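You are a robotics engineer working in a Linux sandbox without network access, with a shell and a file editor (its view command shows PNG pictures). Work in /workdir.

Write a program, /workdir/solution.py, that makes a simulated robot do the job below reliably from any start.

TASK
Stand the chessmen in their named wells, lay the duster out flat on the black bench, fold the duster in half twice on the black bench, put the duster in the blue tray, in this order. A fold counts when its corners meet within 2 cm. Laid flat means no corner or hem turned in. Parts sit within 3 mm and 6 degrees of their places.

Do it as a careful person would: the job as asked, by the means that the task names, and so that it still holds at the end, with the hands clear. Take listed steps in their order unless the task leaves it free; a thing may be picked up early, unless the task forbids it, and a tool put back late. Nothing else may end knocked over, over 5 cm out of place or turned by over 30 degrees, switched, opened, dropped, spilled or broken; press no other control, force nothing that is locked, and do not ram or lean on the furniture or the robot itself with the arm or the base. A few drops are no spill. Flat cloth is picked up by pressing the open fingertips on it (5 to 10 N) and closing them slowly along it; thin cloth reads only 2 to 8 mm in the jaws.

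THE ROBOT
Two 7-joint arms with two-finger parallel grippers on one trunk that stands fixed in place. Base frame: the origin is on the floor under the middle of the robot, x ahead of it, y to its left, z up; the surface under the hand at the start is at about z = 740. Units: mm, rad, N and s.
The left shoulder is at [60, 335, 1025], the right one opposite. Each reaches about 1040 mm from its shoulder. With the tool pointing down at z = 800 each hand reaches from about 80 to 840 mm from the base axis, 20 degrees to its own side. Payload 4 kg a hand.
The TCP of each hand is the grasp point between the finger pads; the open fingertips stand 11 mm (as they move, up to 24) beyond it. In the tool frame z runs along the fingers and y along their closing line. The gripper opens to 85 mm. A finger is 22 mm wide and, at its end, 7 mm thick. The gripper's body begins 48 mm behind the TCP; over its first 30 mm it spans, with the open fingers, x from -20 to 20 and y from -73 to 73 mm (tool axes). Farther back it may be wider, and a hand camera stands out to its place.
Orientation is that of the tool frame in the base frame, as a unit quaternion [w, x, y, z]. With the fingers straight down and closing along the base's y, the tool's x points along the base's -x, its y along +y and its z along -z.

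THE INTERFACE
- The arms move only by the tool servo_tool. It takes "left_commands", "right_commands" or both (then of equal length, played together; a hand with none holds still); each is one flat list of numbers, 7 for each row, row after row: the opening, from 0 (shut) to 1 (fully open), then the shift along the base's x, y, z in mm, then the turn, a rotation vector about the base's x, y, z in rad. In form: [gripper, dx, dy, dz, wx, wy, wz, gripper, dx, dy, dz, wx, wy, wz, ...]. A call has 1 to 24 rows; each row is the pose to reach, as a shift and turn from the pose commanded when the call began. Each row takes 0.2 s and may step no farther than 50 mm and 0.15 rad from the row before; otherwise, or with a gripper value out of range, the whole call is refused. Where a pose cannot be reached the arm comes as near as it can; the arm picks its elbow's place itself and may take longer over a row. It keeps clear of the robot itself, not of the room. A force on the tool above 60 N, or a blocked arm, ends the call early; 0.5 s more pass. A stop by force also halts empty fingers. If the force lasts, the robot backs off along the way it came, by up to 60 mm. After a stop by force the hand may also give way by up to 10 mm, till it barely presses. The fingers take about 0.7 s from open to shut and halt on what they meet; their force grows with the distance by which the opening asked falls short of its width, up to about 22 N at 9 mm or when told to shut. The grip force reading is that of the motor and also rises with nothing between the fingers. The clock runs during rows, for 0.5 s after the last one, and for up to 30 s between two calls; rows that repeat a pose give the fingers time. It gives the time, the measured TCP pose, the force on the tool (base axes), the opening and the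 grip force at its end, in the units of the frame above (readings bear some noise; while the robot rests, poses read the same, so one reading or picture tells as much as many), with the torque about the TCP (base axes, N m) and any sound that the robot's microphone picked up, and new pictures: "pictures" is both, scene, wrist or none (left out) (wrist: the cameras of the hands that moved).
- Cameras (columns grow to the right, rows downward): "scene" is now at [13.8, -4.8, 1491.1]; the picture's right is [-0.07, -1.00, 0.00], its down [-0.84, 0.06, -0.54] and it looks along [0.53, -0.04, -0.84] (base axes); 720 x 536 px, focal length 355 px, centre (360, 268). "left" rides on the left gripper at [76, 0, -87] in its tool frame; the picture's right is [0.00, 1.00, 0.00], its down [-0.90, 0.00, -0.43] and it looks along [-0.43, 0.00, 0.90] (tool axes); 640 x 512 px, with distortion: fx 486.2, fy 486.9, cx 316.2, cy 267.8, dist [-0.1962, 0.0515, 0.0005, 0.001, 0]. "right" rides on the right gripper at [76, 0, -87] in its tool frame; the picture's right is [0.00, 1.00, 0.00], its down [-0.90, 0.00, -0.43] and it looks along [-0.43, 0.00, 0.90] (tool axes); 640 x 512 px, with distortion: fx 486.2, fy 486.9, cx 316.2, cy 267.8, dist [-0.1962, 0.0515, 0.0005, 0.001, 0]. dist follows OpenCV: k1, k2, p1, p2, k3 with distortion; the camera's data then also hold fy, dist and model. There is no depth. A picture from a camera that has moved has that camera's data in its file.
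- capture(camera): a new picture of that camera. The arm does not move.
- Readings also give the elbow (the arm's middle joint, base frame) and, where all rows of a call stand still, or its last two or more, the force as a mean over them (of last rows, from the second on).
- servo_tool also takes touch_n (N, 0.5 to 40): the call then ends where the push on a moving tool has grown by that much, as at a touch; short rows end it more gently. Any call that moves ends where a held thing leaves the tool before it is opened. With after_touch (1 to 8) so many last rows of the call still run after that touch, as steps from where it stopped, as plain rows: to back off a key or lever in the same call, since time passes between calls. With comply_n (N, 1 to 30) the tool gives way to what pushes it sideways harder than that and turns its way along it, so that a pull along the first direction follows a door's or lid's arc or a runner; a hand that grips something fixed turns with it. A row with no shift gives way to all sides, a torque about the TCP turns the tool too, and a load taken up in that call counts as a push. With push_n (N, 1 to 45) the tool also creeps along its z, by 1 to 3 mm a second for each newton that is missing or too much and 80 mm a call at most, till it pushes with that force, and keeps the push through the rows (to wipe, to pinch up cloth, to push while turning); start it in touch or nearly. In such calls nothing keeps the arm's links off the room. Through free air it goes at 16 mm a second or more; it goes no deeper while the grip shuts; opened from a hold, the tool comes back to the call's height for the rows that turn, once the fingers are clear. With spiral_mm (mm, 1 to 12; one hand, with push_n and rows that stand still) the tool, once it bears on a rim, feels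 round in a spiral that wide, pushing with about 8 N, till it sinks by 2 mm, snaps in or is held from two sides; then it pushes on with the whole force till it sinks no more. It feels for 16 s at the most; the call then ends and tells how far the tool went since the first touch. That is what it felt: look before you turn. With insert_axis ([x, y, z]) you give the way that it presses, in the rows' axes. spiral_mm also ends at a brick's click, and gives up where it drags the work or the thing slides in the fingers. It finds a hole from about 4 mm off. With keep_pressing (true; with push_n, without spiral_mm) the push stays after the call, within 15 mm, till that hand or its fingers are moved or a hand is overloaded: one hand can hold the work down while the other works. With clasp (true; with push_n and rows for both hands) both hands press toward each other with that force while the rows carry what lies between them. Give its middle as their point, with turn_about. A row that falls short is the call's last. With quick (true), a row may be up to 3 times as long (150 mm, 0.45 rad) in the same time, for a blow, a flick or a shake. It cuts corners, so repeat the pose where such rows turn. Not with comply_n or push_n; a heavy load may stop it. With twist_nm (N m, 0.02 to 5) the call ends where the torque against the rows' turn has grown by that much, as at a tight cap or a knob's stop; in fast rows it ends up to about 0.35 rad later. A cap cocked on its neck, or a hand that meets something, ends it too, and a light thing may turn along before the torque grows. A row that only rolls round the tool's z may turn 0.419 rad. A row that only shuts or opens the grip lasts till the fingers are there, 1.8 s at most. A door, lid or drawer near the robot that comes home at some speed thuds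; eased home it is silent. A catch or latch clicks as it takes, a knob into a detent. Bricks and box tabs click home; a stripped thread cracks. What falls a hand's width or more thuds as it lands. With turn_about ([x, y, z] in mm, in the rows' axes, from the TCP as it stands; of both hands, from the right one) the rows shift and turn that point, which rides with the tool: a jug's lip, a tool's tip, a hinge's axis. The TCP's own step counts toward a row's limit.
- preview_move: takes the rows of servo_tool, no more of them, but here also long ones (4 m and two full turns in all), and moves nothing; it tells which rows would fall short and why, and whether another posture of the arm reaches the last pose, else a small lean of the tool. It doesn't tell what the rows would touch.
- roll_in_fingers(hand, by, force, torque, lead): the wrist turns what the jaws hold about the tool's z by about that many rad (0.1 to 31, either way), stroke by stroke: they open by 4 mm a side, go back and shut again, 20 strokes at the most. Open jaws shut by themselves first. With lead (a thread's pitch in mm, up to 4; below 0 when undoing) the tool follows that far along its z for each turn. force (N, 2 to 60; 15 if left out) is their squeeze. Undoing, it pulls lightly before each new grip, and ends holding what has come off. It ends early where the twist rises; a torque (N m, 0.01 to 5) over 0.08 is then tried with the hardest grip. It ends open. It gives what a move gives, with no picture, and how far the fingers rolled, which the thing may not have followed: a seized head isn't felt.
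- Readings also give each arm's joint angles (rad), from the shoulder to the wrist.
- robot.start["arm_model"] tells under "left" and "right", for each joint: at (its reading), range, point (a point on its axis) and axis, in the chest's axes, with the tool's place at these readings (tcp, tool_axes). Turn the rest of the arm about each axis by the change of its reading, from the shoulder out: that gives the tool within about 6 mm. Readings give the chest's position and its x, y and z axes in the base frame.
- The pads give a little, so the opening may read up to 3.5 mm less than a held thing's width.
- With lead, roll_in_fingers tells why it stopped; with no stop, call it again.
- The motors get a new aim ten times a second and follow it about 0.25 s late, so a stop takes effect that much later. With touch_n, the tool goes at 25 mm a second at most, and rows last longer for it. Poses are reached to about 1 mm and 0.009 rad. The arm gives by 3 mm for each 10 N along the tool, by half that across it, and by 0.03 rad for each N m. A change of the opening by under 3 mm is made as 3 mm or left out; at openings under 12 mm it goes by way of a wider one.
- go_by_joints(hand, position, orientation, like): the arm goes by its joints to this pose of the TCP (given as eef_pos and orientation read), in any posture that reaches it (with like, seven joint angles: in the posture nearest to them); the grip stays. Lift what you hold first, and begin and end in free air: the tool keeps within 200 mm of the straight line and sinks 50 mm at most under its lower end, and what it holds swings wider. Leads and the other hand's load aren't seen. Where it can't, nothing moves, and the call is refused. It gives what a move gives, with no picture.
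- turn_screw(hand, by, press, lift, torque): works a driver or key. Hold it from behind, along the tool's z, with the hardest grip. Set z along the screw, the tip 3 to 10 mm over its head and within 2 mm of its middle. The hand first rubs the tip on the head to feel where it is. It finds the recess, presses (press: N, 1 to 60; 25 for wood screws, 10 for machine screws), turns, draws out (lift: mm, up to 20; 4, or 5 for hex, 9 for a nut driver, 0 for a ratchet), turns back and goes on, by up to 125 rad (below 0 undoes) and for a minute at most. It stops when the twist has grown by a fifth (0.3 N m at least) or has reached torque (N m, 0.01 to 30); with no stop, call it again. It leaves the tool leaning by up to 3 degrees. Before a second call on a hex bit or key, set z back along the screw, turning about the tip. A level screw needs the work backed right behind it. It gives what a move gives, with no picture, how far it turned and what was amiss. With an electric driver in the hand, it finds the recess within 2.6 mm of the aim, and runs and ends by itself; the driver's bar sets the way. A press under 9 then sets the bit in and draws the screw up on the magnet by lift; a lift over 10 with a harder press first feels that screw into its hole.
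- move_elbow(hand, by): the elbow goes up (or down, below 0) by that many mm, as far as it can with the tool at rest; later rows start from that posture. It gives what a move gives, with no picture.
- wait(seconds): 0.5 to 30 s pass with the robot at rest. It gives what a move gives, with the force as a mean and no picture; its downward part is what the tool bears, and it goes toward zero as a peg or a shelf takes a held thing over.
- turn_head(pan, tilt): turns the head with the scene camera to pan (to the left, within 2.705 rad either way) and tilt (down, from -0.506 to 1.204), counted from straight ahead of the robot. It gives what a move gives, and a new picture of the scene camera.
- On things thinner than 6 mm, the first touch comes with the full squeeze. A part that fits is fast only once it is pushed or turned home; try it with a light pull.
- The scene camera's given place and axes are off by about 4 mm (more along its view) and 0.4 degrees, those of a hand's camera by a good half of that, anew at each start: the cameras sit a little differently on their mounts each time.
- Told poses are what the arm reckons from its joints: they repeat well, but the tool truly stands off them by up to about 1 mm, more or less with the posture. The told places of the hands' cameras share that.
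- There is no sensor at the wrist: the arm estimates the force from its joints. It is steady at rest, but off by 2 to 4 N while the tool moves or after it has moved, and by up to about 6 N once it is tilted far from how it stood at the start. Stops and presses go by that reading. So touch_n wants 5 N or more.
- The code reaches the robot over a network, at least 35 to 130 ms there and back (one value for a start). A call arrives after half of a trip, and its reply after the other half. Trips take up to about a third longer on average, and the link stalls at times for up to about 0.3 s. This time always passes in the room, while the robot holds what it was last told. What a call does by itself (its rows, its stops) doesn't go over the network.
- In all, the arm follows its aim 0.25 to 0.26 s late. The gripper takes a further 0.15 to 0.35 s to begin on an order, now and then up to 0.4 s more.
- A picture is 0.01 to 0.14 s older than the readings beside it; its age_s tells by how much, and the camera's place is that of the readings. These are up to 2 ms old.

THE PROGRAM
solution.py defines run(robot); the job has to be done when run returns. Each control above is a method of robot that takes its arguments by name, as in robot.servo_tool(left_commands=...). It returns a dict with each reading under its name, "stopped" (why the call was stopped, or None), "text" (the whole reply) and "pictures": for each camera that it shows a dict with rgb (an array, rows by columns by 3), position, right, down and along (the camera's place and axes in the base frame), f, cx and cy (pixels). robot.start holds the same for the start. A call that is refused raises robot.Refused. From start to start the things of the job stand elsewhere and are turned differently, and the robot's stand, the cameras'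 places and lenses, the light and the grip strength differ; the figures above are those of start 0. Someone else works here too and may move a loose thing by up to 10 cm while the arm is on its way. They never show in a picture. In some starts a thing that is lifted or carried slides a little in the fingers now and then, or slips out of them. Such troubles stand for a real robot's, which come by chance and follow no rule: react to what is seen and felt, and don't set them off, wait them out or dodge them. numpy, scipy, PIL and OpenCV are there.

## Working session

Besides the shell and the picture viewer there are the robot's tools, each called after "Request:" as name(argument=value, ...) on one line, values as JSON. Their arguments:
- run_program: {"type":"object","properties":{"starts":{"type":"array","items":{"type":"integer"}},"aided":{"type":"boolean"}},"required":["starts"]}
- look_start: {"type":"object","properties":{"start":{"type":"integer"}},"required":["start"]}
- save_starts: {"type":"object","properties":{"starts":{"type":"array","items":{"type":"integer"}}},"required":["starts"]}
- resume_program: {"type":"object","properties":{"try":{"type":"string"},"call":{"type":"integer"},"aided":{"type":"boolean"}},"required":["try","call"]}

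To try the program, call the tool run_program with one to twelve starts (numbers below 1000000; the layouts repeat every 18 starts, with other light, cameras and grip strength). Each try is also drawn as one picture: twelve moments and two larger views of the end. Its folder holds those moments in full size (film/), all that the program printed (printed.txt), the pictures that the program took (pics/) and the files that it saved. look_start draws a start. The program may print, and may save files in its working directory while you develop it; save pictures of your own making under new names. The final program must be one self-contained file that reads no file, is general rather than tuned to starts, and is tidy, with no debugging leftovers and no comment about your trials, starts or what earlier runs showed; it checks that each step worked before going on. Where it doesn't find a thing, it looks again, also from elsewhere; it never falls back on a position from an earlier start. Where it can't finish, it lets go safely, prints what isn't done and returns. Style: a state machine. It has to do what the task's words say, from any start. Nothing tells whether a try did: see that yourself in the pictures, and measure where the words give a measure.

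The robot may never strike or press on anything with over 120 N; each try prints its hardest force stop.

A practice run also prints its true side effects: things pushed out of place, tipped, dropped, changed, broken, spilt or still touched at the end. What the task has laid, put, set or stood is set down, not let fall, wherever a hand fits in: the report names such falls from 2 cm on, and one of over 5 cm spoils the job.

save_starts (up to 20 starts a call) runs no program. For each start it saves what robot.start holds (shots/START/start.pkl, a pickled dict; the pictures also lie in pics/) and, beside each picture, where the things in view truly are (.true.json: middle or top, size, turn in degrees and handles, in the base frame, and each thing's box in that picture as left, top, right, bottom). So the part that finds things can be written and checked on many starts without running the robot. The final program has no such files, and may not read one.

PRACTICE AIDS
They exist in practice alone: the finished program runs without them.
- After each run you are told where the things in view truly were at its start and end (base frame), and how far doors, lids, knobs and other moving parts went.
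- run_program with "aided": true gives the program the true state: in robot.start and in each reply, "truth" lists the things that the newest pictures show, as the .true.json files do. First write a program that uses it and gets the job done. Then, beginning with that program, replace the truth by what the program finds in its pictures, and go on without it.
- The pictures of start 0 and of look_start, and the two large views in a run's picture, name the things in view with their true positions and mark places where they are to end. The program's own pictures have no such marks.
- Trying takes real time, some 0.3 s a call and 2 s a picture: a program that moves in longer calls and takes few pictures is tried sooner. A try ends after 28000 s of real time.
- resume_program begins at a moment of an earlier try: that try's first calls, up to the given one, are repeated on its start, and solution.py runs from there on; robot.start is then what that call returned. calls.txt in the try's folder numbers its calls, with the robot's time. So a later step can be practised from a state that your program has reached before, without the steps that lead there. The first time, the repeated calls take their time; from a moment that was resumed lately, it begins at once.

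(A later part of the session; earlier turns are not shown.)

```bash
cd /workdir && wc -l src/*.py && cat dev/build.sh && cat dev/dbg.py && cat dev/e_chess.py && cat src/k_chessjob.py
```

```text
    77 src/a_head.py
   207 src/b_arm.py
    63 src/c_view.py
   102 src/d_colour.py
   234 src/e_chess.py
   199 src/f_stand.py
   123 src/g_hand.py
   226 src/h_duster.py
   167 src/j_workplace.py
   403 src/k_chessjob.py
   748 src/m_clothjob.py
   101 src/z_job.py
  2650 total
#!/bin/bash
# build.sh [experiment.py ...] : concatenates the sources into solution.py
cd /workdir
cat src/*.py dev/dbg.py > dev/lib.py
if [ -n "$1" ]; then cat dev/lib.py "$@" > solution.py; else cat src/*.py > solution.py; fi
python3 -m py_compile solution.py

# ---- DEV ONLY
import time as _time, json as _json
_T0=_time.time()
def log(*a):
    print(*[np.round(v,1).tolist() if isinstance(v,np.ndarray) else (round(float(v),2) if isinstance(v,(float,np.floating)) else v) for v in a],flush=True)
def brief(arm,tag=''):
    r=arm.body.readings; log(tag,'t',r['t'],arm.name[0],arm.position,'F',arm.reading('contact_force'),'o',arm.opening,'g',arm.reading('grip_force'),(r['stopped'] or '')[:40],'rt',round(_time.time()-_T0))
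def truth(body,name='duster',cam='scene'):
    if cam: body.look(cam)
    out=[t for t in body.readings.get('truth',[]) if t['name']==name]
    if name=='duster':
        if not out: return None
        t=out[0]; log('duster',np.array(t['own_corners']).astype(int).tolist(),'open',t['lies_open'],'top',t['top_z'],'t',body.readings['t'],'rt',round(_time.time()-_T0)); return np.array(t['own_corners'],float)
    return out
def loadpic(path):
    path=path[:-4] if path.endswith('.png') else path
    d=_json.load(open(path+'.json')); d['rgb']=cv2.imread(path+'.png')[:,:,::-1].copy(); return d
def crop(path,size=90,out=450):
    v=View(loadpic(path)); bl=blobs(yellow_mask(v))
    if not bl: return cv2.resize(v.rgb,(out,out))
    c=((bl[0].min(0)+bl[0].max(0))/2).astype(int); size=max(size,int(np.ptp(bl[0],axis=0).max()/2+10))
    im=cv2.copyMakeBorder(v.rgb,500,500,500,500,cv2.BORDER_CONSTANT)[c[1]+500-size:c[1]+500+size,c[0]+500-size:c[0]+500+size]
    im=cv2.resize(im,(out,out),interpolation=cv2.INTER_CUBIC); p=path.split('/'); cv2.putText(im,p[-3][-7:]+' '+p[-1][:5],(3,14),0,.5,(0,255,0),1); return im
def sheet(ims,cols=4,out='pics/m.png'):
    ims=list(ims)
    while len(ims)%cols: ims.append(ims[0]*0)
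    cv2.imwrite(out,np.vstack([np.hstack(ims[i:i+cols]) for i in range(0,len(ims),cols)])[:,:,::-1])
import pickle as _pickle
_LOG=[]; _N=[0]
def flog(*a):
    if not _LOG: _LOG.append(open('log.txt','w'))
    print(*[np.round(v,1).tolist() if isinstance(v,np.ndarray) else (round(float(v),2) if isinstance(v,(float,np.floating)) else v) for v in a],file=_LOG[0],flush=True)
def true_duster(body):
    t=[t for t in body.readings.get('truth') or [] if t['name']=='duster']
    return t[0] if t else None
_TR=[]
def trace(body,control,arguments):
    if not _TR: _TR.append(open('trace.txt','w')); _TR.append(0)
    _TR[1]+=1; r=body.readings; f=lambda k,n=0:' '.join(f'{v:.{n}f}' for v in np.atleast_1d(r.get(k,0)))
    print(_TR[1],f"{r['t']:.1f}",control[:7],*[f'{k}={v}' for k,v in arguments.items() if 'comm' not in k and np.isscalar(v)],*[f"|{a[0]} {f(a+'_eef_pos',1)} F {f(a+'_contact_force',1)} o {f(a+'_opening',1)} q {f(a+'_joint angles',1)}" for a in ('left','right')],(r.get('stopped') or '')[:70],file=_TR[0],flush=True)
def draw_shape(shape,views,C=None,marks=(),half=220):
    p=Plan(shape.centre-half,shape.centre+half+.5,1.); H=shape.plan.value(shape.height,p.points); M=shape.covers(p.points)
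    v=views[0]; im=v.sample(v.rgb,at_height(p.points,CLOTH_Z+ndimage.gaussian_filter(H,3)*M)).astype(np.uint8)
    col=cv2.applyColorMap(np.clip(np.sqrt((np.maximum(H,-1)+1)/45)*255,0,255).astype(np.uint8),cv2.COLORMAP_TURBO)[...,::-1]*M[...,None]
    out=[]
    for k,im in enumerate((im,col)):
        im=im[::-1,::-1].astype(np.uint8).copy(); Q=lambda q:tuple(int(v) for v in np.array(im.shape[1::-1])-1-np.round(p.pixels(q)))
        if C is not None:
            for c in C: cv2.circle(im,Q(c),5,(0,255,0) if c[2]<745 else (255,255,255),1)
        if k:
            for t in shape.tips()[:6]: cv2.putText(im,f'{t.doubt:.0f}',Q(t.place-14*t.inward-[5,-5]),0,.55,(255,255,255),2)
        else: cv2.putText(im,f'c {shape.centre[0]:.0f},{shape.centre[1]:.0f} a{shape.area/SIDE**2:.2f}',(4,2*half-6),0,.5,(255,255,255),1)
        out.append(im[:2*half,:2*half])
    return np.vstack(out)
def dump(job,centre):
    views,hidden=job.last_views
    t=true_duster(job.body); C=np.array(t['own_corners']) if t else None; s=job.shape
    flog('scan',_N[0],'area',s.area/SIDE**2,'floor',s.floor,'true',t and t['lies_open'],C,'t',job.body.readings['t'],'rt',_time.time()-_T0)
    for tip in s.tips()[:6]: flog('   tip',tip.place,tip.doubt,np.round(tip.marks,2).tolist(),'true' if C is not None and np.linalg.norm(C-at_height(tip.place,741),axis=1).min()<7 else '')
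    cv2.imwrite(f'scan{_N[0]:02d}.png',draw_shape(s,views,C)[:,:,::-1])
    _pickle.dump(dict(centre=centre,truth=t,views=[dict(jpg=cv2.imencode('.jpg',v.rgb,[1,97])[1],valid=np.packbits(v.valid),hidden=np.packbits(h),f=v.f,centre=v.centre,position=v.position,axes=v.axes) for v,h in zip(views,hidden)]),open(f'scan{_N[0]:02d}.pkl','wb')); _N[0]+=1
def load_scan(path):
    d=_pickle.load(open(path,'rb')); views=[]; hidden=[]
    for q in d['views']:
        v=View.__new__(View); v.rgb=cv2.imdecode(q['jpg'],1); sh=v.rgb.shape[:2]; un=lambda a:np.unpackbits(a)[:sh[0]*sh[1]].reshape(sh)>0
        v.valid=un(q['valid']); v.f,v.centre,v.position,v.axes=q['f'],q['centre'],q['position'],q['axes']; views.append(v); hidden.append(un(q['hidden']))
    return views,hidden,d['centre'],d['truth']
def SNAP(job,txt): pass
def dump_views(name,views,hidden,**more):
    _pickle.dump(dict(centre=more,truth=None,views=[dict(jpg=cv2.imencode('.jpg',v.rgb,[1,97])[1],valid=np.packbits(v.valid),hidden=np.packbits(h),f=v.f,centre=v.centre,position=v.position,axes=v.axes) for v,h in zip(views,hidden)]),open(name,'wb'))
def setback_log(job,e):
    import traceback
    flog('SETBACK',repr(e),'t',job.body.readings['t'],'call',_TR and _TR[1])
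    if not isinstance(e,Setback): flog(traceback.format_exc()); raise SystemExit(traceback.format_exc()[-700:])
    for t in job.body.readings.get('truth') or []:
        if t['name'].startswith('red') and t.get('tilt'): flog('   true',t)
def run_pics(run,cam='left'):
    """call number -> picture path"""
    import glob,re
    calls=[int(l.split()[0]) for l in open(f'runs/{run}/trace.txt') if f'camera={cam}' in l]
    files=[f for f in sorted(glob.glob(f'runs/{run}/pics/*_{cam}.png'),key=lambda f:int(f.split('/')[-1].split('_')[0])) if '/000_' not in f]
    return dict(zip(calls,files))
def run_view(run,call,cam='left',err=None):
    """view, and an arm stand-in, from a finished run"""
    import types
    pic=loadpic(run_pics(run,cam)[call]); v=View(pic,err)
    l=[l for l in open(f'runs/{run}/trace.txt') if l.split()[0]==str(call)][0].split('|')[1 if cam=='left' else 2].split()
    C=np.array([[0,1,0],[-.902,0,-.431],[-.431,0,.902]]).T
    arm=types.SimpleNamespace(position=np.array(l[1:4],float),opening=float(l[l.index('o')+1]),frame=Rotation.from_matrix(v.told[1]@C.T).as_matrix())
    return v,arm
def overlay(red,man,size=300,gain=1.):
    v=red.view; px=v.project(man.place(man.rim(v))); c=((px.min(0)+px.max(0))/2).astype(int); s=int(np.ptp(px,axis=0).max()/2+15)
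    im=np.clip(v.rgb*gain,0,255).astype(np.uint8); im[~red.clear]//=2
    cut=lambda a:cv2.resize(cv2.copyMakeBorder(a,400,400,400,400,0)[c[1]+400-s:c[1]+400+s,c[0]+400-s:c[0]+400+s],(size,size),interpolation=cv2.INTER_CUBIC)
    im=cut(im); m=cut(red.distance)<0; im[m^ndimage.binary_erosion(m)]=(0,160,255)
    for p in (px-c+s+.5)*size/2/s: cv2.circle(im,tuple(int(x) for x in p),1,(0,255,0),-1)
    return im
def run(robot):
    job=Job(robot)
    ok=job.work(job.prepare,10) and job.work(job.clear_stand,150)
    job.park(); job.body.aim_head((480,170,740))
    log('chess',ok,len(job.seated),'t',job.body.readings['t'],'rt',_time.time()-_T0)


# ---------------------------------------------------------------- standing the chessmen

PAD_HALF_LENGTH = 19.0
LEANS = np.radians([0, 10, -10, 20, -20, 30, -30])
RIGHTING_LEANS = np.radians([35, -55])


def standing_grasp(man, offset, lean):
    """The hand's pose for holding a standing chessman by its head, `offset` round from its facing."""
    frame = tool_frame(man.facing + offset, lean)
    pad_middle = man.place([0, 0, man.kind.grip_height])
    return pad_middle - (fingertip_reach(man.kind.width) - PAD_HALF_LENGTH) * frame[:, 2], frame


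def fallen_grasp(man, offset, lean):
    """The hand's pose for holding a fallen chessman; `offset` is 0 or pi from the way to its foot.

    The pads' lowest corner goes just past its axis, under its head or, unless the hand leans, its waist.
    """
    frame = tool_frame(bearing(-man.frame[:, 2]) + offset, lean)
    corner = man.place([0, 0, man.kind.grip_height - 8 if lean else man.kind.height / 2])
    corner[2] = max(corner[2] - 11, BENCH_Z + 1.5)
    return corner - 11 * np.sign(lean) * frame[:, 0] - fingertip_reach(man.kind.width) * frame[:, 2], frame


def grasp_pose(man, offset, lean):
    return (standing_grasp if man.upright else fallen_grasp)(man, offset, lean)


class Chess(Workplace):
    """States that stand the chessmen in their wells. The left hand does this work."""

    def __init__(self, robot):
        super().__init__(robot)
        self.man = self.grasp = None    # the chessman to take next, and how
        self.well = self.facing = None  # where it goes, and how it is turned there
        self.held = None                # the chessman in the fingers, in the tool frame

    def survey(self):
        if not self.survey_bench():
            raise Setback('the stand is not to be seen')
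        return self.inspect if self.labels else self.calibrate

    def find_stand(self, view, hidden):
        """Fits the stand to a hand camera's view, where it was or else nearby; tells whether it could."""
        seen = PlateView(Stand, view, hidden)
        stand = seen.fit(self.stand, (4, 2, 1.5))
        if stand.support < 0.75:
            guess, _ = search_stand(view, ~seen.clear, self.stand.centre - 130, self.stand.centre + 130)
            stand = max(stand, seen.locate(guess), key=lambda plate: plate.support)
        flog('  stand',stand.pose[:2],np.degrees(stand.yaw),stand.support) #DBG
        if stand.support > 0.6:
            self.stand = stand
        return stand.support > 0.6

    def calibrate(self):
        """Measures the stand and the hand camera's mounting from all round, and reads the labels."""
        arm, stand, views = self.left, self.stand, []
        arm.set_grip(FULL_OPENING)
        base = bearing(stand.centre - arm.shoulder[:2]) + 0.1 * self.whim()
        for roll, distance in ((0.8, 270), (2.35, 240), (3.9, 270), (5.45, 240)):
            yaws = base + roll + np.array([0, 0.3, -0.3, 0.6, -0.6])
            poses = self.look_poses(arm, stand.place((0, 0)), distance, 0.36, yaws)
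            if not poses:
                continue
            self.travel(arm, *poses[0][1:])
            view = self.body.look('left')
            seen = PlateView(Stand, view, fingers_in(view, arm))
            guess, _ = search_stand(view, ~seen.clear, stand.centre - 120, stand.centre + 120)
            found = seen.locate(guess, free_height=3)
            flog('calib view',found.pose[:2],np.degrees(found.yaw),found.support) #DBG
            if found.support > 0.6:
                if np.linalg.norm(found.centre - stand.centre) > 14:
                    views = []
                self.stand = stand = found
                views.append(seen)
        if len(views) < 3:
            raise Setback('the stand could not be measured')
        error, stand, gap = calibrate_camera(views, stand)
        labels, match = read_labels(views, stand)
        flog('calib',np.round(error[:3],2).tolist(),np.degrees(error[3:]).round(2).tolist(),stand.pose[:2],np.degrees(stand.yaw),'gap',gap,labels,match) #DBG
        if gap > 0.8 or match < 0.15:
            raise Setback('the stand could not be read')
        self.body.mount_errors['left'], self.stand, self.labels = error, stand, labels
        return self.identify

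    def inspect(self):
        """Looks down on the stand to see which wells have their chessmen. Ends the work if all have."""
        sight = self.look_down(self.left, self.stand.place((0, 0)), 330)
        if not sight or not self.find_stand(*sight):
            raise Setback('the stand could not be measured')
        red, expected, self.seated = RedView(*sight), self.seated, set()
        for well in range(len(WELLS)):
            man = self.seated_man(well)
            outline = silhouette(red.view, [np.maximum(part, (-np.inf, -np.inf, STAND_TOP)) for part in man.parts])
            flog('  inspect',well,(red.mask | ~red.clear)[outline].mean(),red.clear[outline].mean()) #DBG
            if (red.mask | ~red.clear)[outline].mean() > 0.82 and (well in expected or self.stands_in(well, red)):
                self.seated.add(well)
        self.note_red(*sight)
        return self.identify if len(self.seated) < len(WELLS) else None

    def stands_in(self, well, red):
        man = self.seated_man(well)
        seen = fit_man(man, [red], SLIDING, above=10)
        flog('  in well',well,seen.position-man.position,seen.misfit,'t',self.body.readings['t'],'rt',_time.time()-_T0) #DBG
        return seen.misfit < 0.7 and np.linalg.norm(seen.position - man.position) < 2.5

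    def red_view(self, but=None):
        """What the hand sees of red things; with a chessman as `but`, the others count as hiding it."""
        view = self.body.look('left')
        hidden = fingers_in(view, self.left) | yellow_mask(view)
        return RedView(view, hidden | self.known_red(view, 1, but) if but else hidden)

    def identify(self):
        """Looks at the red things from the side, to tell which chessmen they are and how they stand."""
        known, tried = len(self.men), []
        while untried := [spot for spot in self.spots if all(spot is not other for other in tried)]:
            tried.append(min(untried, key=lambda spot: np.linalg.norm(spot - self.left.position[:2])))
            self.look_round(tried[-1])
        if len(self.men) >= len(WELLS):
            self.spots = []
        elif len(self.men) > known:
            return self.survey
        elif self.failures < 3:
            raise Setback('not all the chessmen are found')
        return self.choose

    def look_round(self, spot):
        """Looks at a red thing from one side after another, till it is recognised."""
        arm, views, yaws = self.left, [], []
        arm.grip = FULL_OPENING
        others = np.reshape([man.middle[:2] for man in self.men] + [s for s in self.spots if s is not spot], (-1, 2))

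        def cost(pose):
            offsets = (others - spot) @ turn_z(pose[0])[:2, :2]
            crowding = np.sum((np.abs(offsets[:, 0]) < 115) * np.maximum(42 - np.abs(offsets[:, 1]), 0))
< truncated lines 262-267 >
...in(poses, key=cost)
            self.travel(arm, position, frame)
            yaws.append(yaw)
            views.append(self.red_view())
            self.recognise_standing(views[-1])
            if len(views) > 2 and any(other is spot for other in self.spots):
                self.recognise_together(views, spot)

    def add_man(self, man):
        self.loose = [other for other in self.loose if np.linalg.norm(other.middle - man.middle) > 20] + [man]
        self.spots = [spot for spot in self.spots if np.linalg.norm(spot - man.middle[:2]) > 35]

    def recognise_standing(self, red):
        """Adds the chessmen that this view shows standing free."""
        view, known = red.view, self.known_red(red.view, 3)
        for pixels in blobs(red.mask, 300):
            rows = pixels[:, 1], pixels[:, 0]
            offset = view.on_plane(pixels.mean(0), BENCH_Z + 25) - view.position
            if (known[rows].mean() > 0.3 or red.clear[rows].mean() < 0.97 or np.linalg.norm(offset) > 380
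                    or np.hypot(*offset[:2]) < -0.7 * offset[2]):
                continue
            places = view.on_plane(pixels, BENCH_Z + 4)[:, :2]
            ranges = np.linalg.norm(places - view.position[:2], axis=1)
            man = beyond_doubt(standing_men([red], at_height(places[ranges < ranges.min() + 26].mean(0), BENCH_Z)))
            if man and grow(silhouette(view, man.parts), 3)[rows].mean() > 0.97:
                self.add_man(man)

    def recognise_together(self, views, spot):
        """Adds the chessmen near a spot that several views show, in whatever pose; drops an empty spot."""
        views = [RedView(red.view, ~grow(red.clear, 3) | self.known_red(red.view, 1)) for red in views]
        lumps = [lump for lump in red_lumps(views, spot)
                 if all(np.linalg.norm(lump[0] - man.middle) > 20 for man in self.men)]
        flog('  lumps',spot,[(np.round(a).tolist(),np.round(b,2).tolist()) for a,b in lumps]) #DBG
        for middle, axis in lumps:
            floor = STAND_TOP if self.stand.distance(middle) < 0 else BENCH_Z
            man = (middle[2] > floor + 17 and beyond_doubt(standing_men(views, at_height(middle, floor)))
                   or beyond_doubt(fallen_men(views, middle, axis)))
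            if man:
                self.add_man(man)
        if not lumps:
            self.spots = [other for other in self.spots if other is not spot]

    def choose(self):
        """Picks the next chessman, in the leaflet's order, with its well and the way to hold it."""
        free = [well for well in range(len(WELLS)) if well not in self.seated]
        if not free:
            return self.inspect
        for name in KINDS:
            options = [(*self.plan_transfer(man, well), man, well) for man in self.loose for well in free
                       if man.kind.name == name == self.labels[well]]
            cost, *plan = min(options, key=lambda option: option[0], default=(np.inf,))
            if cost < np.inf:
                self.grasp, self.facing, self.man, self.well = plan
                flog('choose',name,self.man.position,'well',self.well,np.degrees(np.array(self.grasp)),self.facing and np.degrees(self.facing),cost,'t',self.body.readings['t']) #DBG
                return self.take
        raise Setback('no chessman that is still wanted can be taken')

    def pose_cost(self, position, frame, opening, points):
        """Low for a hand pose with room around it and in easy reach, also from above."""
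        if not all(self.left.can_reach(position + rise * UP, frame) for rise in (0, 110)):
            return np.inf
        gap, roll = hand_clearance(position, frame, opening, points), self.left.posture(position, frame)[2]
        return np.inf if gap < 2.5 else 40 / min(gap, 16) + 2 * max(abs(roll - np.pi) - 2.2, 0) + self.whim() / 2

    def plan_righting(self, man, points, leans):
        """The cost of the best grasp of a fallen chessman, and that grasp. Only a leaning one can stand it up."""
        grasps = [(np.pi * (lean < 0), lean) for lean in leans] + [(np.pi, 0)] * (0 in leans)
        return min(((20 + 10 * (grasp[1] == 0) + self.pose_cost(*fallen_grasp(man, *grasp), 44, points), grasp)
                    for grasp in grasps), key=lambda option: option[0])

    def plan_transfer(self, man, well):
        """The cost of the best grasp, that grasp, and the facing in the well (None if it must be put aside first)."""
        kind, points = man.kind, self.obstacles(but=man)
        if not man.upright:
            return *self.plan_righting(man, points, [*RIGHTING_LEANS, 0]), None
        seated = self.seated_man(well)
        offsets = np.arange(0, 2 * np.pi, np.pi if kind.flat else np.pi / 12)
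        best = (np.inf, None, None)
        for lean in LEANS:
            if best[0] < 5 + 12 * abs(lean):
                break
            takes = [self.pose_cost(*standing_grasp(man, offset, lean), kind.width + 14, points) for offset in offsets]
            puts = [self.pose_cost(*standing_grasp(seated, offset, lean), kind.width + 9, points) for offset in offsets]
            for (a, take), (b, put) in itertools.product(zip(offsets, takes), zip(offsets, puts)):
                cost = take + put + 12 * abs(lean) + 0.3 * abs(wrap(man.facing + a - self.stand.yaw - b))
                if cost < best[0] and (not kind.facets or abs(wrap(a - b, 2 * np.pi / kind.facets)) < 0.01):
                    best = (cost, (a, lean), b - a)
            if min(takes) + min(puts) + 60 < best[0]:
                best = (min(takes) + min(puts) + 60, (offsets[np.argmin(takes)], lean), None)
        return best

    def take(self):
        """Closes in on the chessman with a look at each stage, grips it and lifts it."""
        arm, man, kind = self.left, self.man, self.man.kind
        opening = kind.width + 14 if man.upright else 44
        near = kind.height - kind.grip_height + PAD_HALF_LENGTH + 12 if man.upright else 40
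        arm.grip, views = FULL_OPENING, []
        for rise in (110, near):
            position, frame = grasp_pose(man, *self.grasp)
            if views:
                arm.move((position + rise * UP, frame), grip=opening)
            else:
                self.travel(arm, position + rise * UP, frame)
            views.append(self.red_view(but=man))
            self.check_place(man, views[-1])
        position, frame = grasp_pose(man, *self.grasp)
        arm.move((position + near * UP, frame))
        if arm.shift(-near * UP, step=8, touch_n=9):
            raise Setback('the hand met something on the way down')
        arm.set_grip(opening - 11)
        arm.set_grip(0)
        flog('  gripped',arm.opening,kind.width) #DBG
        self.loose.remove(man)
        if not (-4.5 < arm.opening - kind.width < 3 if man.upright else 9 < arm.opening < 32):
            arm.set_grip(opening)
            raise Setback(f'the {kind.name.lower()} is not in the fingers')
        if kind.flat and man.upright:
            man.frame = turn_z(swing_and_yaw(arm.frame)[1] - self.grasp[0])
        self.hold(man.moved(((arm.position - man.place([0, 0, kind.grip_height])) @ frame[:, 1]) * frame[:, 1], 0 * UP))
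        arm.shift(30 * UP, step=15)
        self.check_hold()
        return self.put_aside if self.facing is None else self.carry

    def check_place(self, man, red):
        """Corrects a loose chessman's pose by a close view, or finds that it is gone."""
        seen = fit_standing(man, [red]) if man.upright else fit_man(man, [red], SPINNING)
        flog('  hover',seen.position,np.degrees(seen.facing),seen.misfit) #DBG
        if seen.misfit > 0.8 or np.linalg.norm(seen.middle - man.middle) > 5:
            self.loose.remove(man)
            self.spots.append(man.middle[:2])
            raise Setback(f'the {man.kind.name.lower()} is not where it was')
        turned_by = np.linalg.norm(rotvec_of(seen.frame @ man.frame.T))
        man.position, man.frame = seen.position, seen.frame
        if turned_by > 0.25:
            raise Setback(f'the {man.kind.name.lower()} faces another way')

    def hold(self, man):
        arm = self.left
        self.held = Man(man.kind, (man.position - arm.position) @ arm.frame, arm.frame.T @ man.frame)

    def in_hand(self):
        arm, held = self.left, self.held
        return Man(held.kind, arm.position + arm.frame @ held.position, arm.frame @ held.frame)

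    def check_hold(self):
        """Measures how the chessman sits in the fingers now, and returns that view."""
        arm, man = self.left, self.in_hand()
        if arm.opening < 4:
            raise Setback(f'the {man.kind.name.lower()} slipped from the fingers')
        red = self.red_view(but=man)
        x, y, z = arm.frame.T
        lever = man.middle - arm.position
        freedom = [[*way, 0, 0, 0] for way in (x, y, z)] + [[*np.cross(0.02 * way, lever), *0.02 * way] for way in (y, x)]
        seen = fit_man(man, [red], freedom, 4, stiffness=[3, 20, 3, 3, 20])
        if seen.misfit > 0.4:
            starts = [man.moved(ahead * x + deeper * z + np.cross(tilt * y, lever), tilt * y)
                      for ahead in (-5, 0, 5) for deeper in (0, 8) for tilt in (-0.3, 0, 0.3)]
            seen = min((fit_man(start, [red], freedom, 4, stiffness=[0.3, 10, 0.3, 0.3, 10]) for start in starts),
                       key=lambda fit: fit.misfit)
        flog('  in hand',(seen.position-man.position)@arm.frame,np.degrees(rotvec_of(seen.frame@man.frame.T)@arm.frame),seen.misfit,'o',arm.opening) #DBG
        if seen.misfit < 0.7:
            self.hold(seen)
        return red

    def holding_pose(self, foot, frame):
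        """The hand's pose that brings the held chessman to this pose."""
        hand = frame @ self.held.frame.T
        return foot - hand @ self.held.position, hand

    def over_well(self, height):
        return self.holding_pose(self.stand.place(WELLS[self.well], height), turn_z(self.stand.yaw + self.facing))

    def carry(self):
        """Brings the chessman over its well, and makes sure by sight that the well is there."""
        for height in (45, 110, 45, 110, 45):
            before = self.stand.place(WELLS[self.well])
            self.travel(self.left, *self.over_well(STAND_TOP + height), self.held.envelope, step=35)
            view = self.check_hold().view
            found = self.find_stand(view, fingers_in(view, self.left))
            if found and np.linalg.norm(self.stand.place(WELLS[self.well]) - before) < 5:
                return self.seat
        raise Setback('the stand is not where it was')

    def seat(self):
        """Lines the chessman up just over its well, lowers it till it touches, and lets go if it is in."""
        arm, kind = self.left, self.held.kind
        for attempt in range(5):
            if self.pose_cost(*self.over_well(WELL_FLOOR), kind.width + 9, self.obstacles()) == np.inf:
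                raise Setback(f'the {kind.name.lower()} sits badly in the fingers')
            for _ in range(3):
                position, frame = self.over_well(STAND_TOP + 5)
                arm.move((position, frame), step=20)
                self.check_hold()
                if np.linalg.norm(self.over_well(STAND_TOP + 5)[0] - position) < 2:
                    break
            miss = self.stand.place(WELLS[self.well]) - self.in_hand().position
            arm.shift(at_height(miss[:2] + 1.5 * (attempt > 1) * heading(2.1 * attempt), 0))
            arm.shift((WELL_FLOOR - 4 - self.in_hand().position[2]) * UP, step=3, touch_n=7)
            flog('  down',miss,self.in_hand().position-self.stand.place(WELLS[self.well],WELL_FLOOR),arm.opening,self.body.readings['stopped']) #DBG
            if arm.opening < 4:
                raise Setback(f'the {kind.name.lower()} slipped from the fingers')
            if self.in_hand().position[2] < STAND_TOP - 5:
                return self.release
            arm.shift(45 * UP, step=15)
            view = self.check_hold().view
            self.find_stand(view, fingers_in(view, arm))
        raise Setback(f'the {kind.name.lower()} does not go into its well')

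    def open_and_rise(self):
        arm, kind = self.left, self.held.kind
        arm.set_grip(arm.opening + 9)
        self.held = None
        arm.shift((kind.height - kind.grip_height + 70) * UP, step=20)

    def release(self):
        """Lets go of the chessman and looks whether it stands in its well."""
        man = self.seated_man(self.well)
        self.open_and_rise()
        if not self.stands_in(self.well, self.red_view(but=man)):
            raise Setback(f'the {man.kind.name.lower()} is not seen to stand in its well')
        self.seated.add(self.well)
        self.failures = 0
        return self.choose

    def free_poses(self):
        """Poses in which the hand can set the held chessman on the bench: upright if possible, else as it is."""
        man, points = self.in_hand(), self.obstacles()
        places = Plan((self.front + 60, -150), (680, 560), 30.0).points.reshape(-1, 2)
        room = np.array([np.linalg.norm(points[:, :2] - place, axis=1).min() for place in places])
        order = np.argsort(np.linalg.norm(places - man.middle[:2], axis=1) + 6 * np.maximum(90 - room, 0))
        frame = turn(unit(np.cross(man.frame[:, 2], UP)) * np.arccos(np.clip(man.frame[2, 2], -1, 1))) @ man.frame
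        if (frame @ self.held.frame.T)[2, 2] > -0.45:
            frame = man.frame
        for place, angle in itertools.product(places[order[room[order] > 58]][:90], np.radians([0, 45, -45, 90, -90, 180])):
            goal = Man(man.kind, np.zeros(3), turn_z(angle) @ frame)
            goal.position = at_height(place - goal.middle[:2], BENCH_Z - np.concatenate(goal.parts)[:, 2].min())
            pose = self.holding_pose(goal.position, goal.frame)
            if self.pose_cost(*pose, 44, points) < 6 and lowest_point(*pose, 0) > BENCH_Z - 3:
                yield goal

    def helps(self, man):
        """Whether a chessman in this pose could next be stood in its well, or at least be righted."""
        if man.upright:
            return self.plan_transfer(man, self.well)[0] < 25
        return self.plan_righting(man, self.obstacles(), RIGHTING_LEANS)[0] < 26

    def put_aside(self):
        """Sets the held chessman on a free place, from where it is easier to take."""
        arm, goals = self.left, list(itertools.islice(self.free_poses(), 80))
        if not goals:
            raise Setback(f'there is no place for the {self.held.kind.name.lower()}')
        goal = next(filter(self.helps, goals[:20 if goals[0].upright else 80]), goals[0])
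        flog('  aside',goal.position,goal.frame[:,2],np.degrees(goal.facing)) #DBG
        self.travel(arm, *self.holding_pose(goal.position + 20 * UP, goal.frame), self.held.envelope, step=35)
        self.check_hold()
        arm.move(self.holding_pose(goal.position + 12 * UP, goal.frame), step=20)
        arm.shift(-20 * UP, step=4, touch_n=7)
        self.open_and_rise()
        self.loose.append(goal)
        return self.choose
```

```bash
cd /workdir && cat src/e_chess.py
```

```text
# ---------------------------------------------------------------- chessmen

def turned(*profile):
    """A convex turned part from (radius, height) pairs."""
    ring = heading(np.arange(28) * np.pi / 14).T
    return np.concatenate([at_height(radius * ring, z) for radius, z in profile])


def block(xs, ys, zs):
    return np.array(list(itertools.product(xs, ys, zs)), float)


def slab(half_thickness, *outline):
    return np.array([(x, y, z) for x, z in outline for y in (-half_thickness, half_thickness)])


def ball(radius, centre):
    angles = np.linspace(0.3, np.pi - 0.3, 5)
    return turned(*zip(radius * np.sin(angles), radius * np.cos(angles))) + centre


def around(part, count):
    return [part @ turn_z(2 * np.pi * k / count).T for k in range(count)]


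def shaft(collar):
    return [turned((12.6, 0), (14, 1.5), (14, 9), (9.3, 16)), turned((9.3, 16), (7.1, 22)),
            turned((7.1, 22), (6.7, collar)), turned((10.3, collar), (10.3, collar + 3))]


class Kind:
    """A kind of chessman: its shape, and where the pads go to hold it."""

    def __init__(self, name, count, parts, grip_height, width, facets=0, ornament=None):
        self.name, self.count, self.parts = name, count, parts
        self.grip_height, self.width = grip_height, width
        self.facets = facets      # in how many ways it looks the same; 0 if it is round
        self.ornament = ornament  # the height above which a turned piece shows its facing
        self.flat = facets == 1   # the jaws take it by its flat sides
        self.points = np.concatenate(parts)
        self.height = self.points[:, 2].max()


KINDS = {kind.name: kind for kind in (
    Kind('KING', 1, [*shaft(54), turned((7.3, 57), (11.7, 72), (6, 75)), block((-2.6, 2.6), (-2.5, 2.5), (75, 92)),
                     block((-7.6, 7.6), (-2.5, 2.5), (82, 87))], 67, 22.8, 2, 70),
    Kind('QUEEN', 1, [*shaft(50), turned((7.3, 53), (11.1, 68), (4, 71.5)), ball(3.3, (0, 0, 74.5)),
                      turned((11, 69), (10.3, 71))], 63, 22),
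    Kind('BISHOP', 2, [*shaft(39), turned((5.2, 42), (8.2, 49), (7.2, 55), (2, 63))], 50, 20.6),
    Kind('KNIGHT', 2, [turned((12.6, 0), (14, 1.5), (14, 9), (10, 15)),
                       slab(7, (8, 15), (-8.5, 15), (-10.3, 36), (-6, 52), (0, 58)),
                       slab(6, (0, 53), (4, 53.5), (16.2, 42), (15, 36.5), (11.5, 34), (0, 39))], 57, 14, 1),
    Kind('ROOK', 2, [turned((12.6, 0), (14, 1.5), (14, 9), (9.7, 15)), turned((9.7, 15), (8.5, 36)),
                     turned((8.5, 36), (11.4, 40), (11.4, 47.6)),
                     *around(block((6.3, 10.7), (-3.9, 3.9), (47, 52)), 4)], 52, 22.4, 4, 44))}


class Man:
    """A chessman; `position` is the middle of its foot, and it faces along its frame's x."""

    def __init__(self, kind, position, frame):
        self.kind, self.position, self.frame = kind, np.array(position, float), frame
        self.misfit, self.swelling = np.inf, 0.0

    @property
    def upright(self):
        return self.frame[2, 2] > 0.95

    @property
    def facing(self):
        return bearing(self.frame[:, 0])

    def place(self, points):
        return self.position + np.asarray(points, float) @ self.frame.T

    @property
    def parts(self):
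        return [self.place(part) for part in self.kind.parts]

    @property
    def middle(self):
        return self.place([0, 0, self.kind.height / 2])

    @property
    def envelope(self):
        """Points about 6 mm apart that enclose it."""
        ring, round_up_to = heading(np.arange(10) * np.pi / 5).T, self.kind.ornament or self.kind.height
        points = [self.kind.points[self.kind.points[:, 2] > round_up_to + 6]]
        for z in np.arange(round_up_to + 1, 0, -6.0):
            near = self.kind.points[np.abs(self.kind.points[:, 2] - z) < 4]
            points.append(at_height(ring * (np.hypot(near[:, 0], near[:, 1]).max() if len(near) else 10.0), z))
        return self.place(np.concatenate(points))

    def moved(self, shift, rotvec):
        """Shifted, and turned about its middle."""
        frame = turn(rotvec) @ self.frame
        return Man(self.kind, self.middle + shift - self.kind.height / 2 * frame[:, 2], frame)

    def rim(self, view):
        """Points of its own frame that make up its outline in this view."""
        hulls, points = [], []
        for part in self.kind.parts:
            pixels = view.project(self.place(part))
            order = cv2.convexHull(pixels.astype(np.float32), returnPoints=False)[:, 0]
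            corners, following = pixels[order], np.roll(pixels[order], -1, 0)
            lengths = np.linalg.norm(following - corners, axis=1) + 1e-9
            normals = (following - corners)[:, ::-1] * [1, -1] / lengths[:, None]
            normals *= np.sign(np.sum(normals * (corners - corners.mean(0))))
            hulls.append((normals, np.sum(normals * corners, 1)))
            marks = np.append(0, np.cumsum(lengths))
            spots = np.linspace(0, marks[-1], int(np.clip(marks[-1] / 2.5, 8, 120)), endpoint=False)
            loop = part[np.append(order, order[0])]
            points.append(np.stack([np.interp(spots, marks, c) for c in loop.T], 1))
        points = np.concatenate(points)
        pixels = view.project(self.place(points))
        depth = np.min([(pixels @ normals.T - offsets).max(1) for normals, offsets in hulls], 0)
        return points[depth > -0.25]


class RedView:
    """A view with the outline of everything red in it; `hidden` marks what covers the scene."""

    def __init__(self, view, hidden=None):
        self.view, self.mask = view, red_mask(view)
        self.distance = signed_distance(self.mask)
        self.clear = ~grow(~view.valid if hidden is None else hidden | ~view.valid, 3)

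    def shows(self, points):
        return self.view.sample(self.clear, points) > 0.99

    def gaps(self, points):
        """How far points stand outside the red outline, in mm."""
        scale = np.linalg.norm(points - self.view.position, axis=-1) / self.view.f
        return self.view.sample(self.distance, points) * scale


def fit_man(man, red_views, freedom, rounds=3, stiffness=0.0, above=-1.0):
    """Fits a chessman, from a height on it upward, to red outlines.

    `freedom` has a row (shift, turn) for each way that it may move. One more unknown is how far
    glare or shade swells the red outlines.
    """
    freedom = np.asarray(freedom, float).reshape(-1, 6)
    total, hold = np.zeros(len(freedom) + 1), np.diag([*np.broadcast_to(stiffness, len(freedom)), 15.0])
    for softness in np.geomspace(2.5, 0.5, rounds):
        rims = [man.rim(red.view) for red in red_views]
        whole = sum(map(len, rims))
        rims = [rim[red.shows(man.place(rim)) & (rim[:, 2] > above)] for red, rim in zip(red_views, rims)]
        if sum(map(len, rims)) < max(0.25 * whole, 20):
            return Man(man.kind, man.position, man.frame)

        def gaps(amounts):
            trial = man.moved(*np.split(amounts[:-1] @ freedom, 2))
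            swelling = np.clip(total[-1] + amounts[-1], -0.7, 0.9)
            return np.concatenate([red.gaps(trial.place(rim)) for red, rim in zip(red_views, rims)]) + swelling

        amounts, steps = np.zeros(len(total)), 0.25 * np.eye(len(total))
        for _ in range(6):
            now = gaps(amounts)
            slopes = np.stack([gaps(amounts + step) - gaps(amounts - step) for step in steps], 1) / 0.5
            weighted = slopes.T / (1 + (now / softness) ** 2)
            amounts -= np.linalg.solve(weighted @ slopes + hold + steps, weighted @ now + hold @ (total + amounts))
        misfit = np.minimum(np.abs(gaps(amounts)), 3.0).mean()
        total += amounts
        man = man.moved(*np.split(amounts[:-1] @ freedom, 2))
        man.misfit, man.swelling = misfit, np.clip(total[-1], -0.7, 0.9)
    return man


TUMBLING = np.diag([1, 1, 1, 0.03, 0.03, 0.03])
SLIDING = TUMBLING[:2]
SPINNING = np.array([*SLIDING, (0, 0, 0, 0, 0, 0.07)])


def best_facing(sightings, angles):
    """The turn about its own axis that best explains a chessman's ornament in sightings (man, red view)."""
    costs = np.zeros(len(angles))
    for (k, angle), (man, red) in itertools.product(enumerate(angles), sightings):
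        trial = Man(man.kind, man.position, man.frame @ turn_z(angle))
        rim = trial.rim(red.view)
        rim = trial.place(rim[rim[:, 2] > man.kind.ornament])
        gaps = red.gaps(rim)[red.shows(rim)] + man.swelling
        costs[k] += np.minimum(gaps ** 2, 2).sum() / max(len(gaps), 10)
    return angles[(costs + 0.01 * np.abs(angles)).argmin()]


def fit_standing(man, red_views):
    """Fits a standing chessman's place and facing."""
    kind = man.kind
    man = fit_man(man, red_views, SPINNING if kind.flat else SLIDING)
    if kind.ornament and man.misfit < 1.2:
        angles = np.arange(-np.pi / kind.facets, np.pi / kind.facets, np.pi / 72)
        angle = best_facing([(man, red) for red in red_views], angles)
        man = fit_man(man.moved(0, angle * UP), red_views, SLIDING, 2)
    return man


def standing_men(red_views, foot):
    """Fits of each kind, standing about here; the best first."""
    fits = [fit_standing(Man(kind, foot, turn_z(facing)), red_views)
            for kind in KINDS.values() for facing in np.arange(8 if kind.flat else 1) * np.pi / 4]
    return sorted(fits, key=lambda man: man.misfit)


def fallen_men(red_views, middle, axis):
    """Fits of each kind, lying about here along an axis; the best first."""
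    fits = []
    for kind, way in itertools.product(KINDS.values(), (axis, -axis)):
        level = unit(np.cross(UP, way))
        for roll in np.arange({1: 8, 2: 2}.get(kind.facets, 1)) * 2 * np.pi / (8 if kind.flat else 4):
            frame = np.column_stack([np.cross(level, way), level, way]) @ turn_z(roll)
            fits.append(fit_man(Man(kind, middle - 0.43 * kind.height * way, frame), red_views, TUMBLING, 5))
    return sorted(fits, key=lambda man: man.misfit)


def red_lumps(red_views, around):
    """What is red in all the views, near a place: the middle and the long axis of each lump."""
    cells = Plan(around - 75, around + 75, 2.5).points[:, :, None]
    cells = at_height(np.repeat(cells, 46, 2), BENCH_Z + 1 + 2.5 * np.arange(46))
    red = sum(view.shows(cells) & (view.gaps(cells) < 0.8) for view in red_views)
    shown = sum(view.shows(cells) for view in red_views)
    labels, count = ndimage.label((red == shown) & (red >= max(len(red_views) - 1, 2)))
    lumps = [cells[labels == k + 1] for k in range(count)]
    return [(lump.mean(0), np.linalg.svd(lump - lump.mean(0), full_matrices=False)[2][0])
            for lump in lumps if len(lump) > 400]


def beyond_doubt(fits):
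    """The best of these fits if it is close and no other kind comes near it."""
    best = fits[0]
    rival = next(man for man in fits if man.kind is not best.kind)
    flog('  fit',best.kind.name,best.position,'face',np.degrees(best.facing),'axis',np.round(best.frame[:,2],2).tolist(),best.misfit,rival.kind.name,rival.misfit) #DBG
    return best if best.misfit < 0.45 and rival.misfit > 1.35 * best.misfit else None
```

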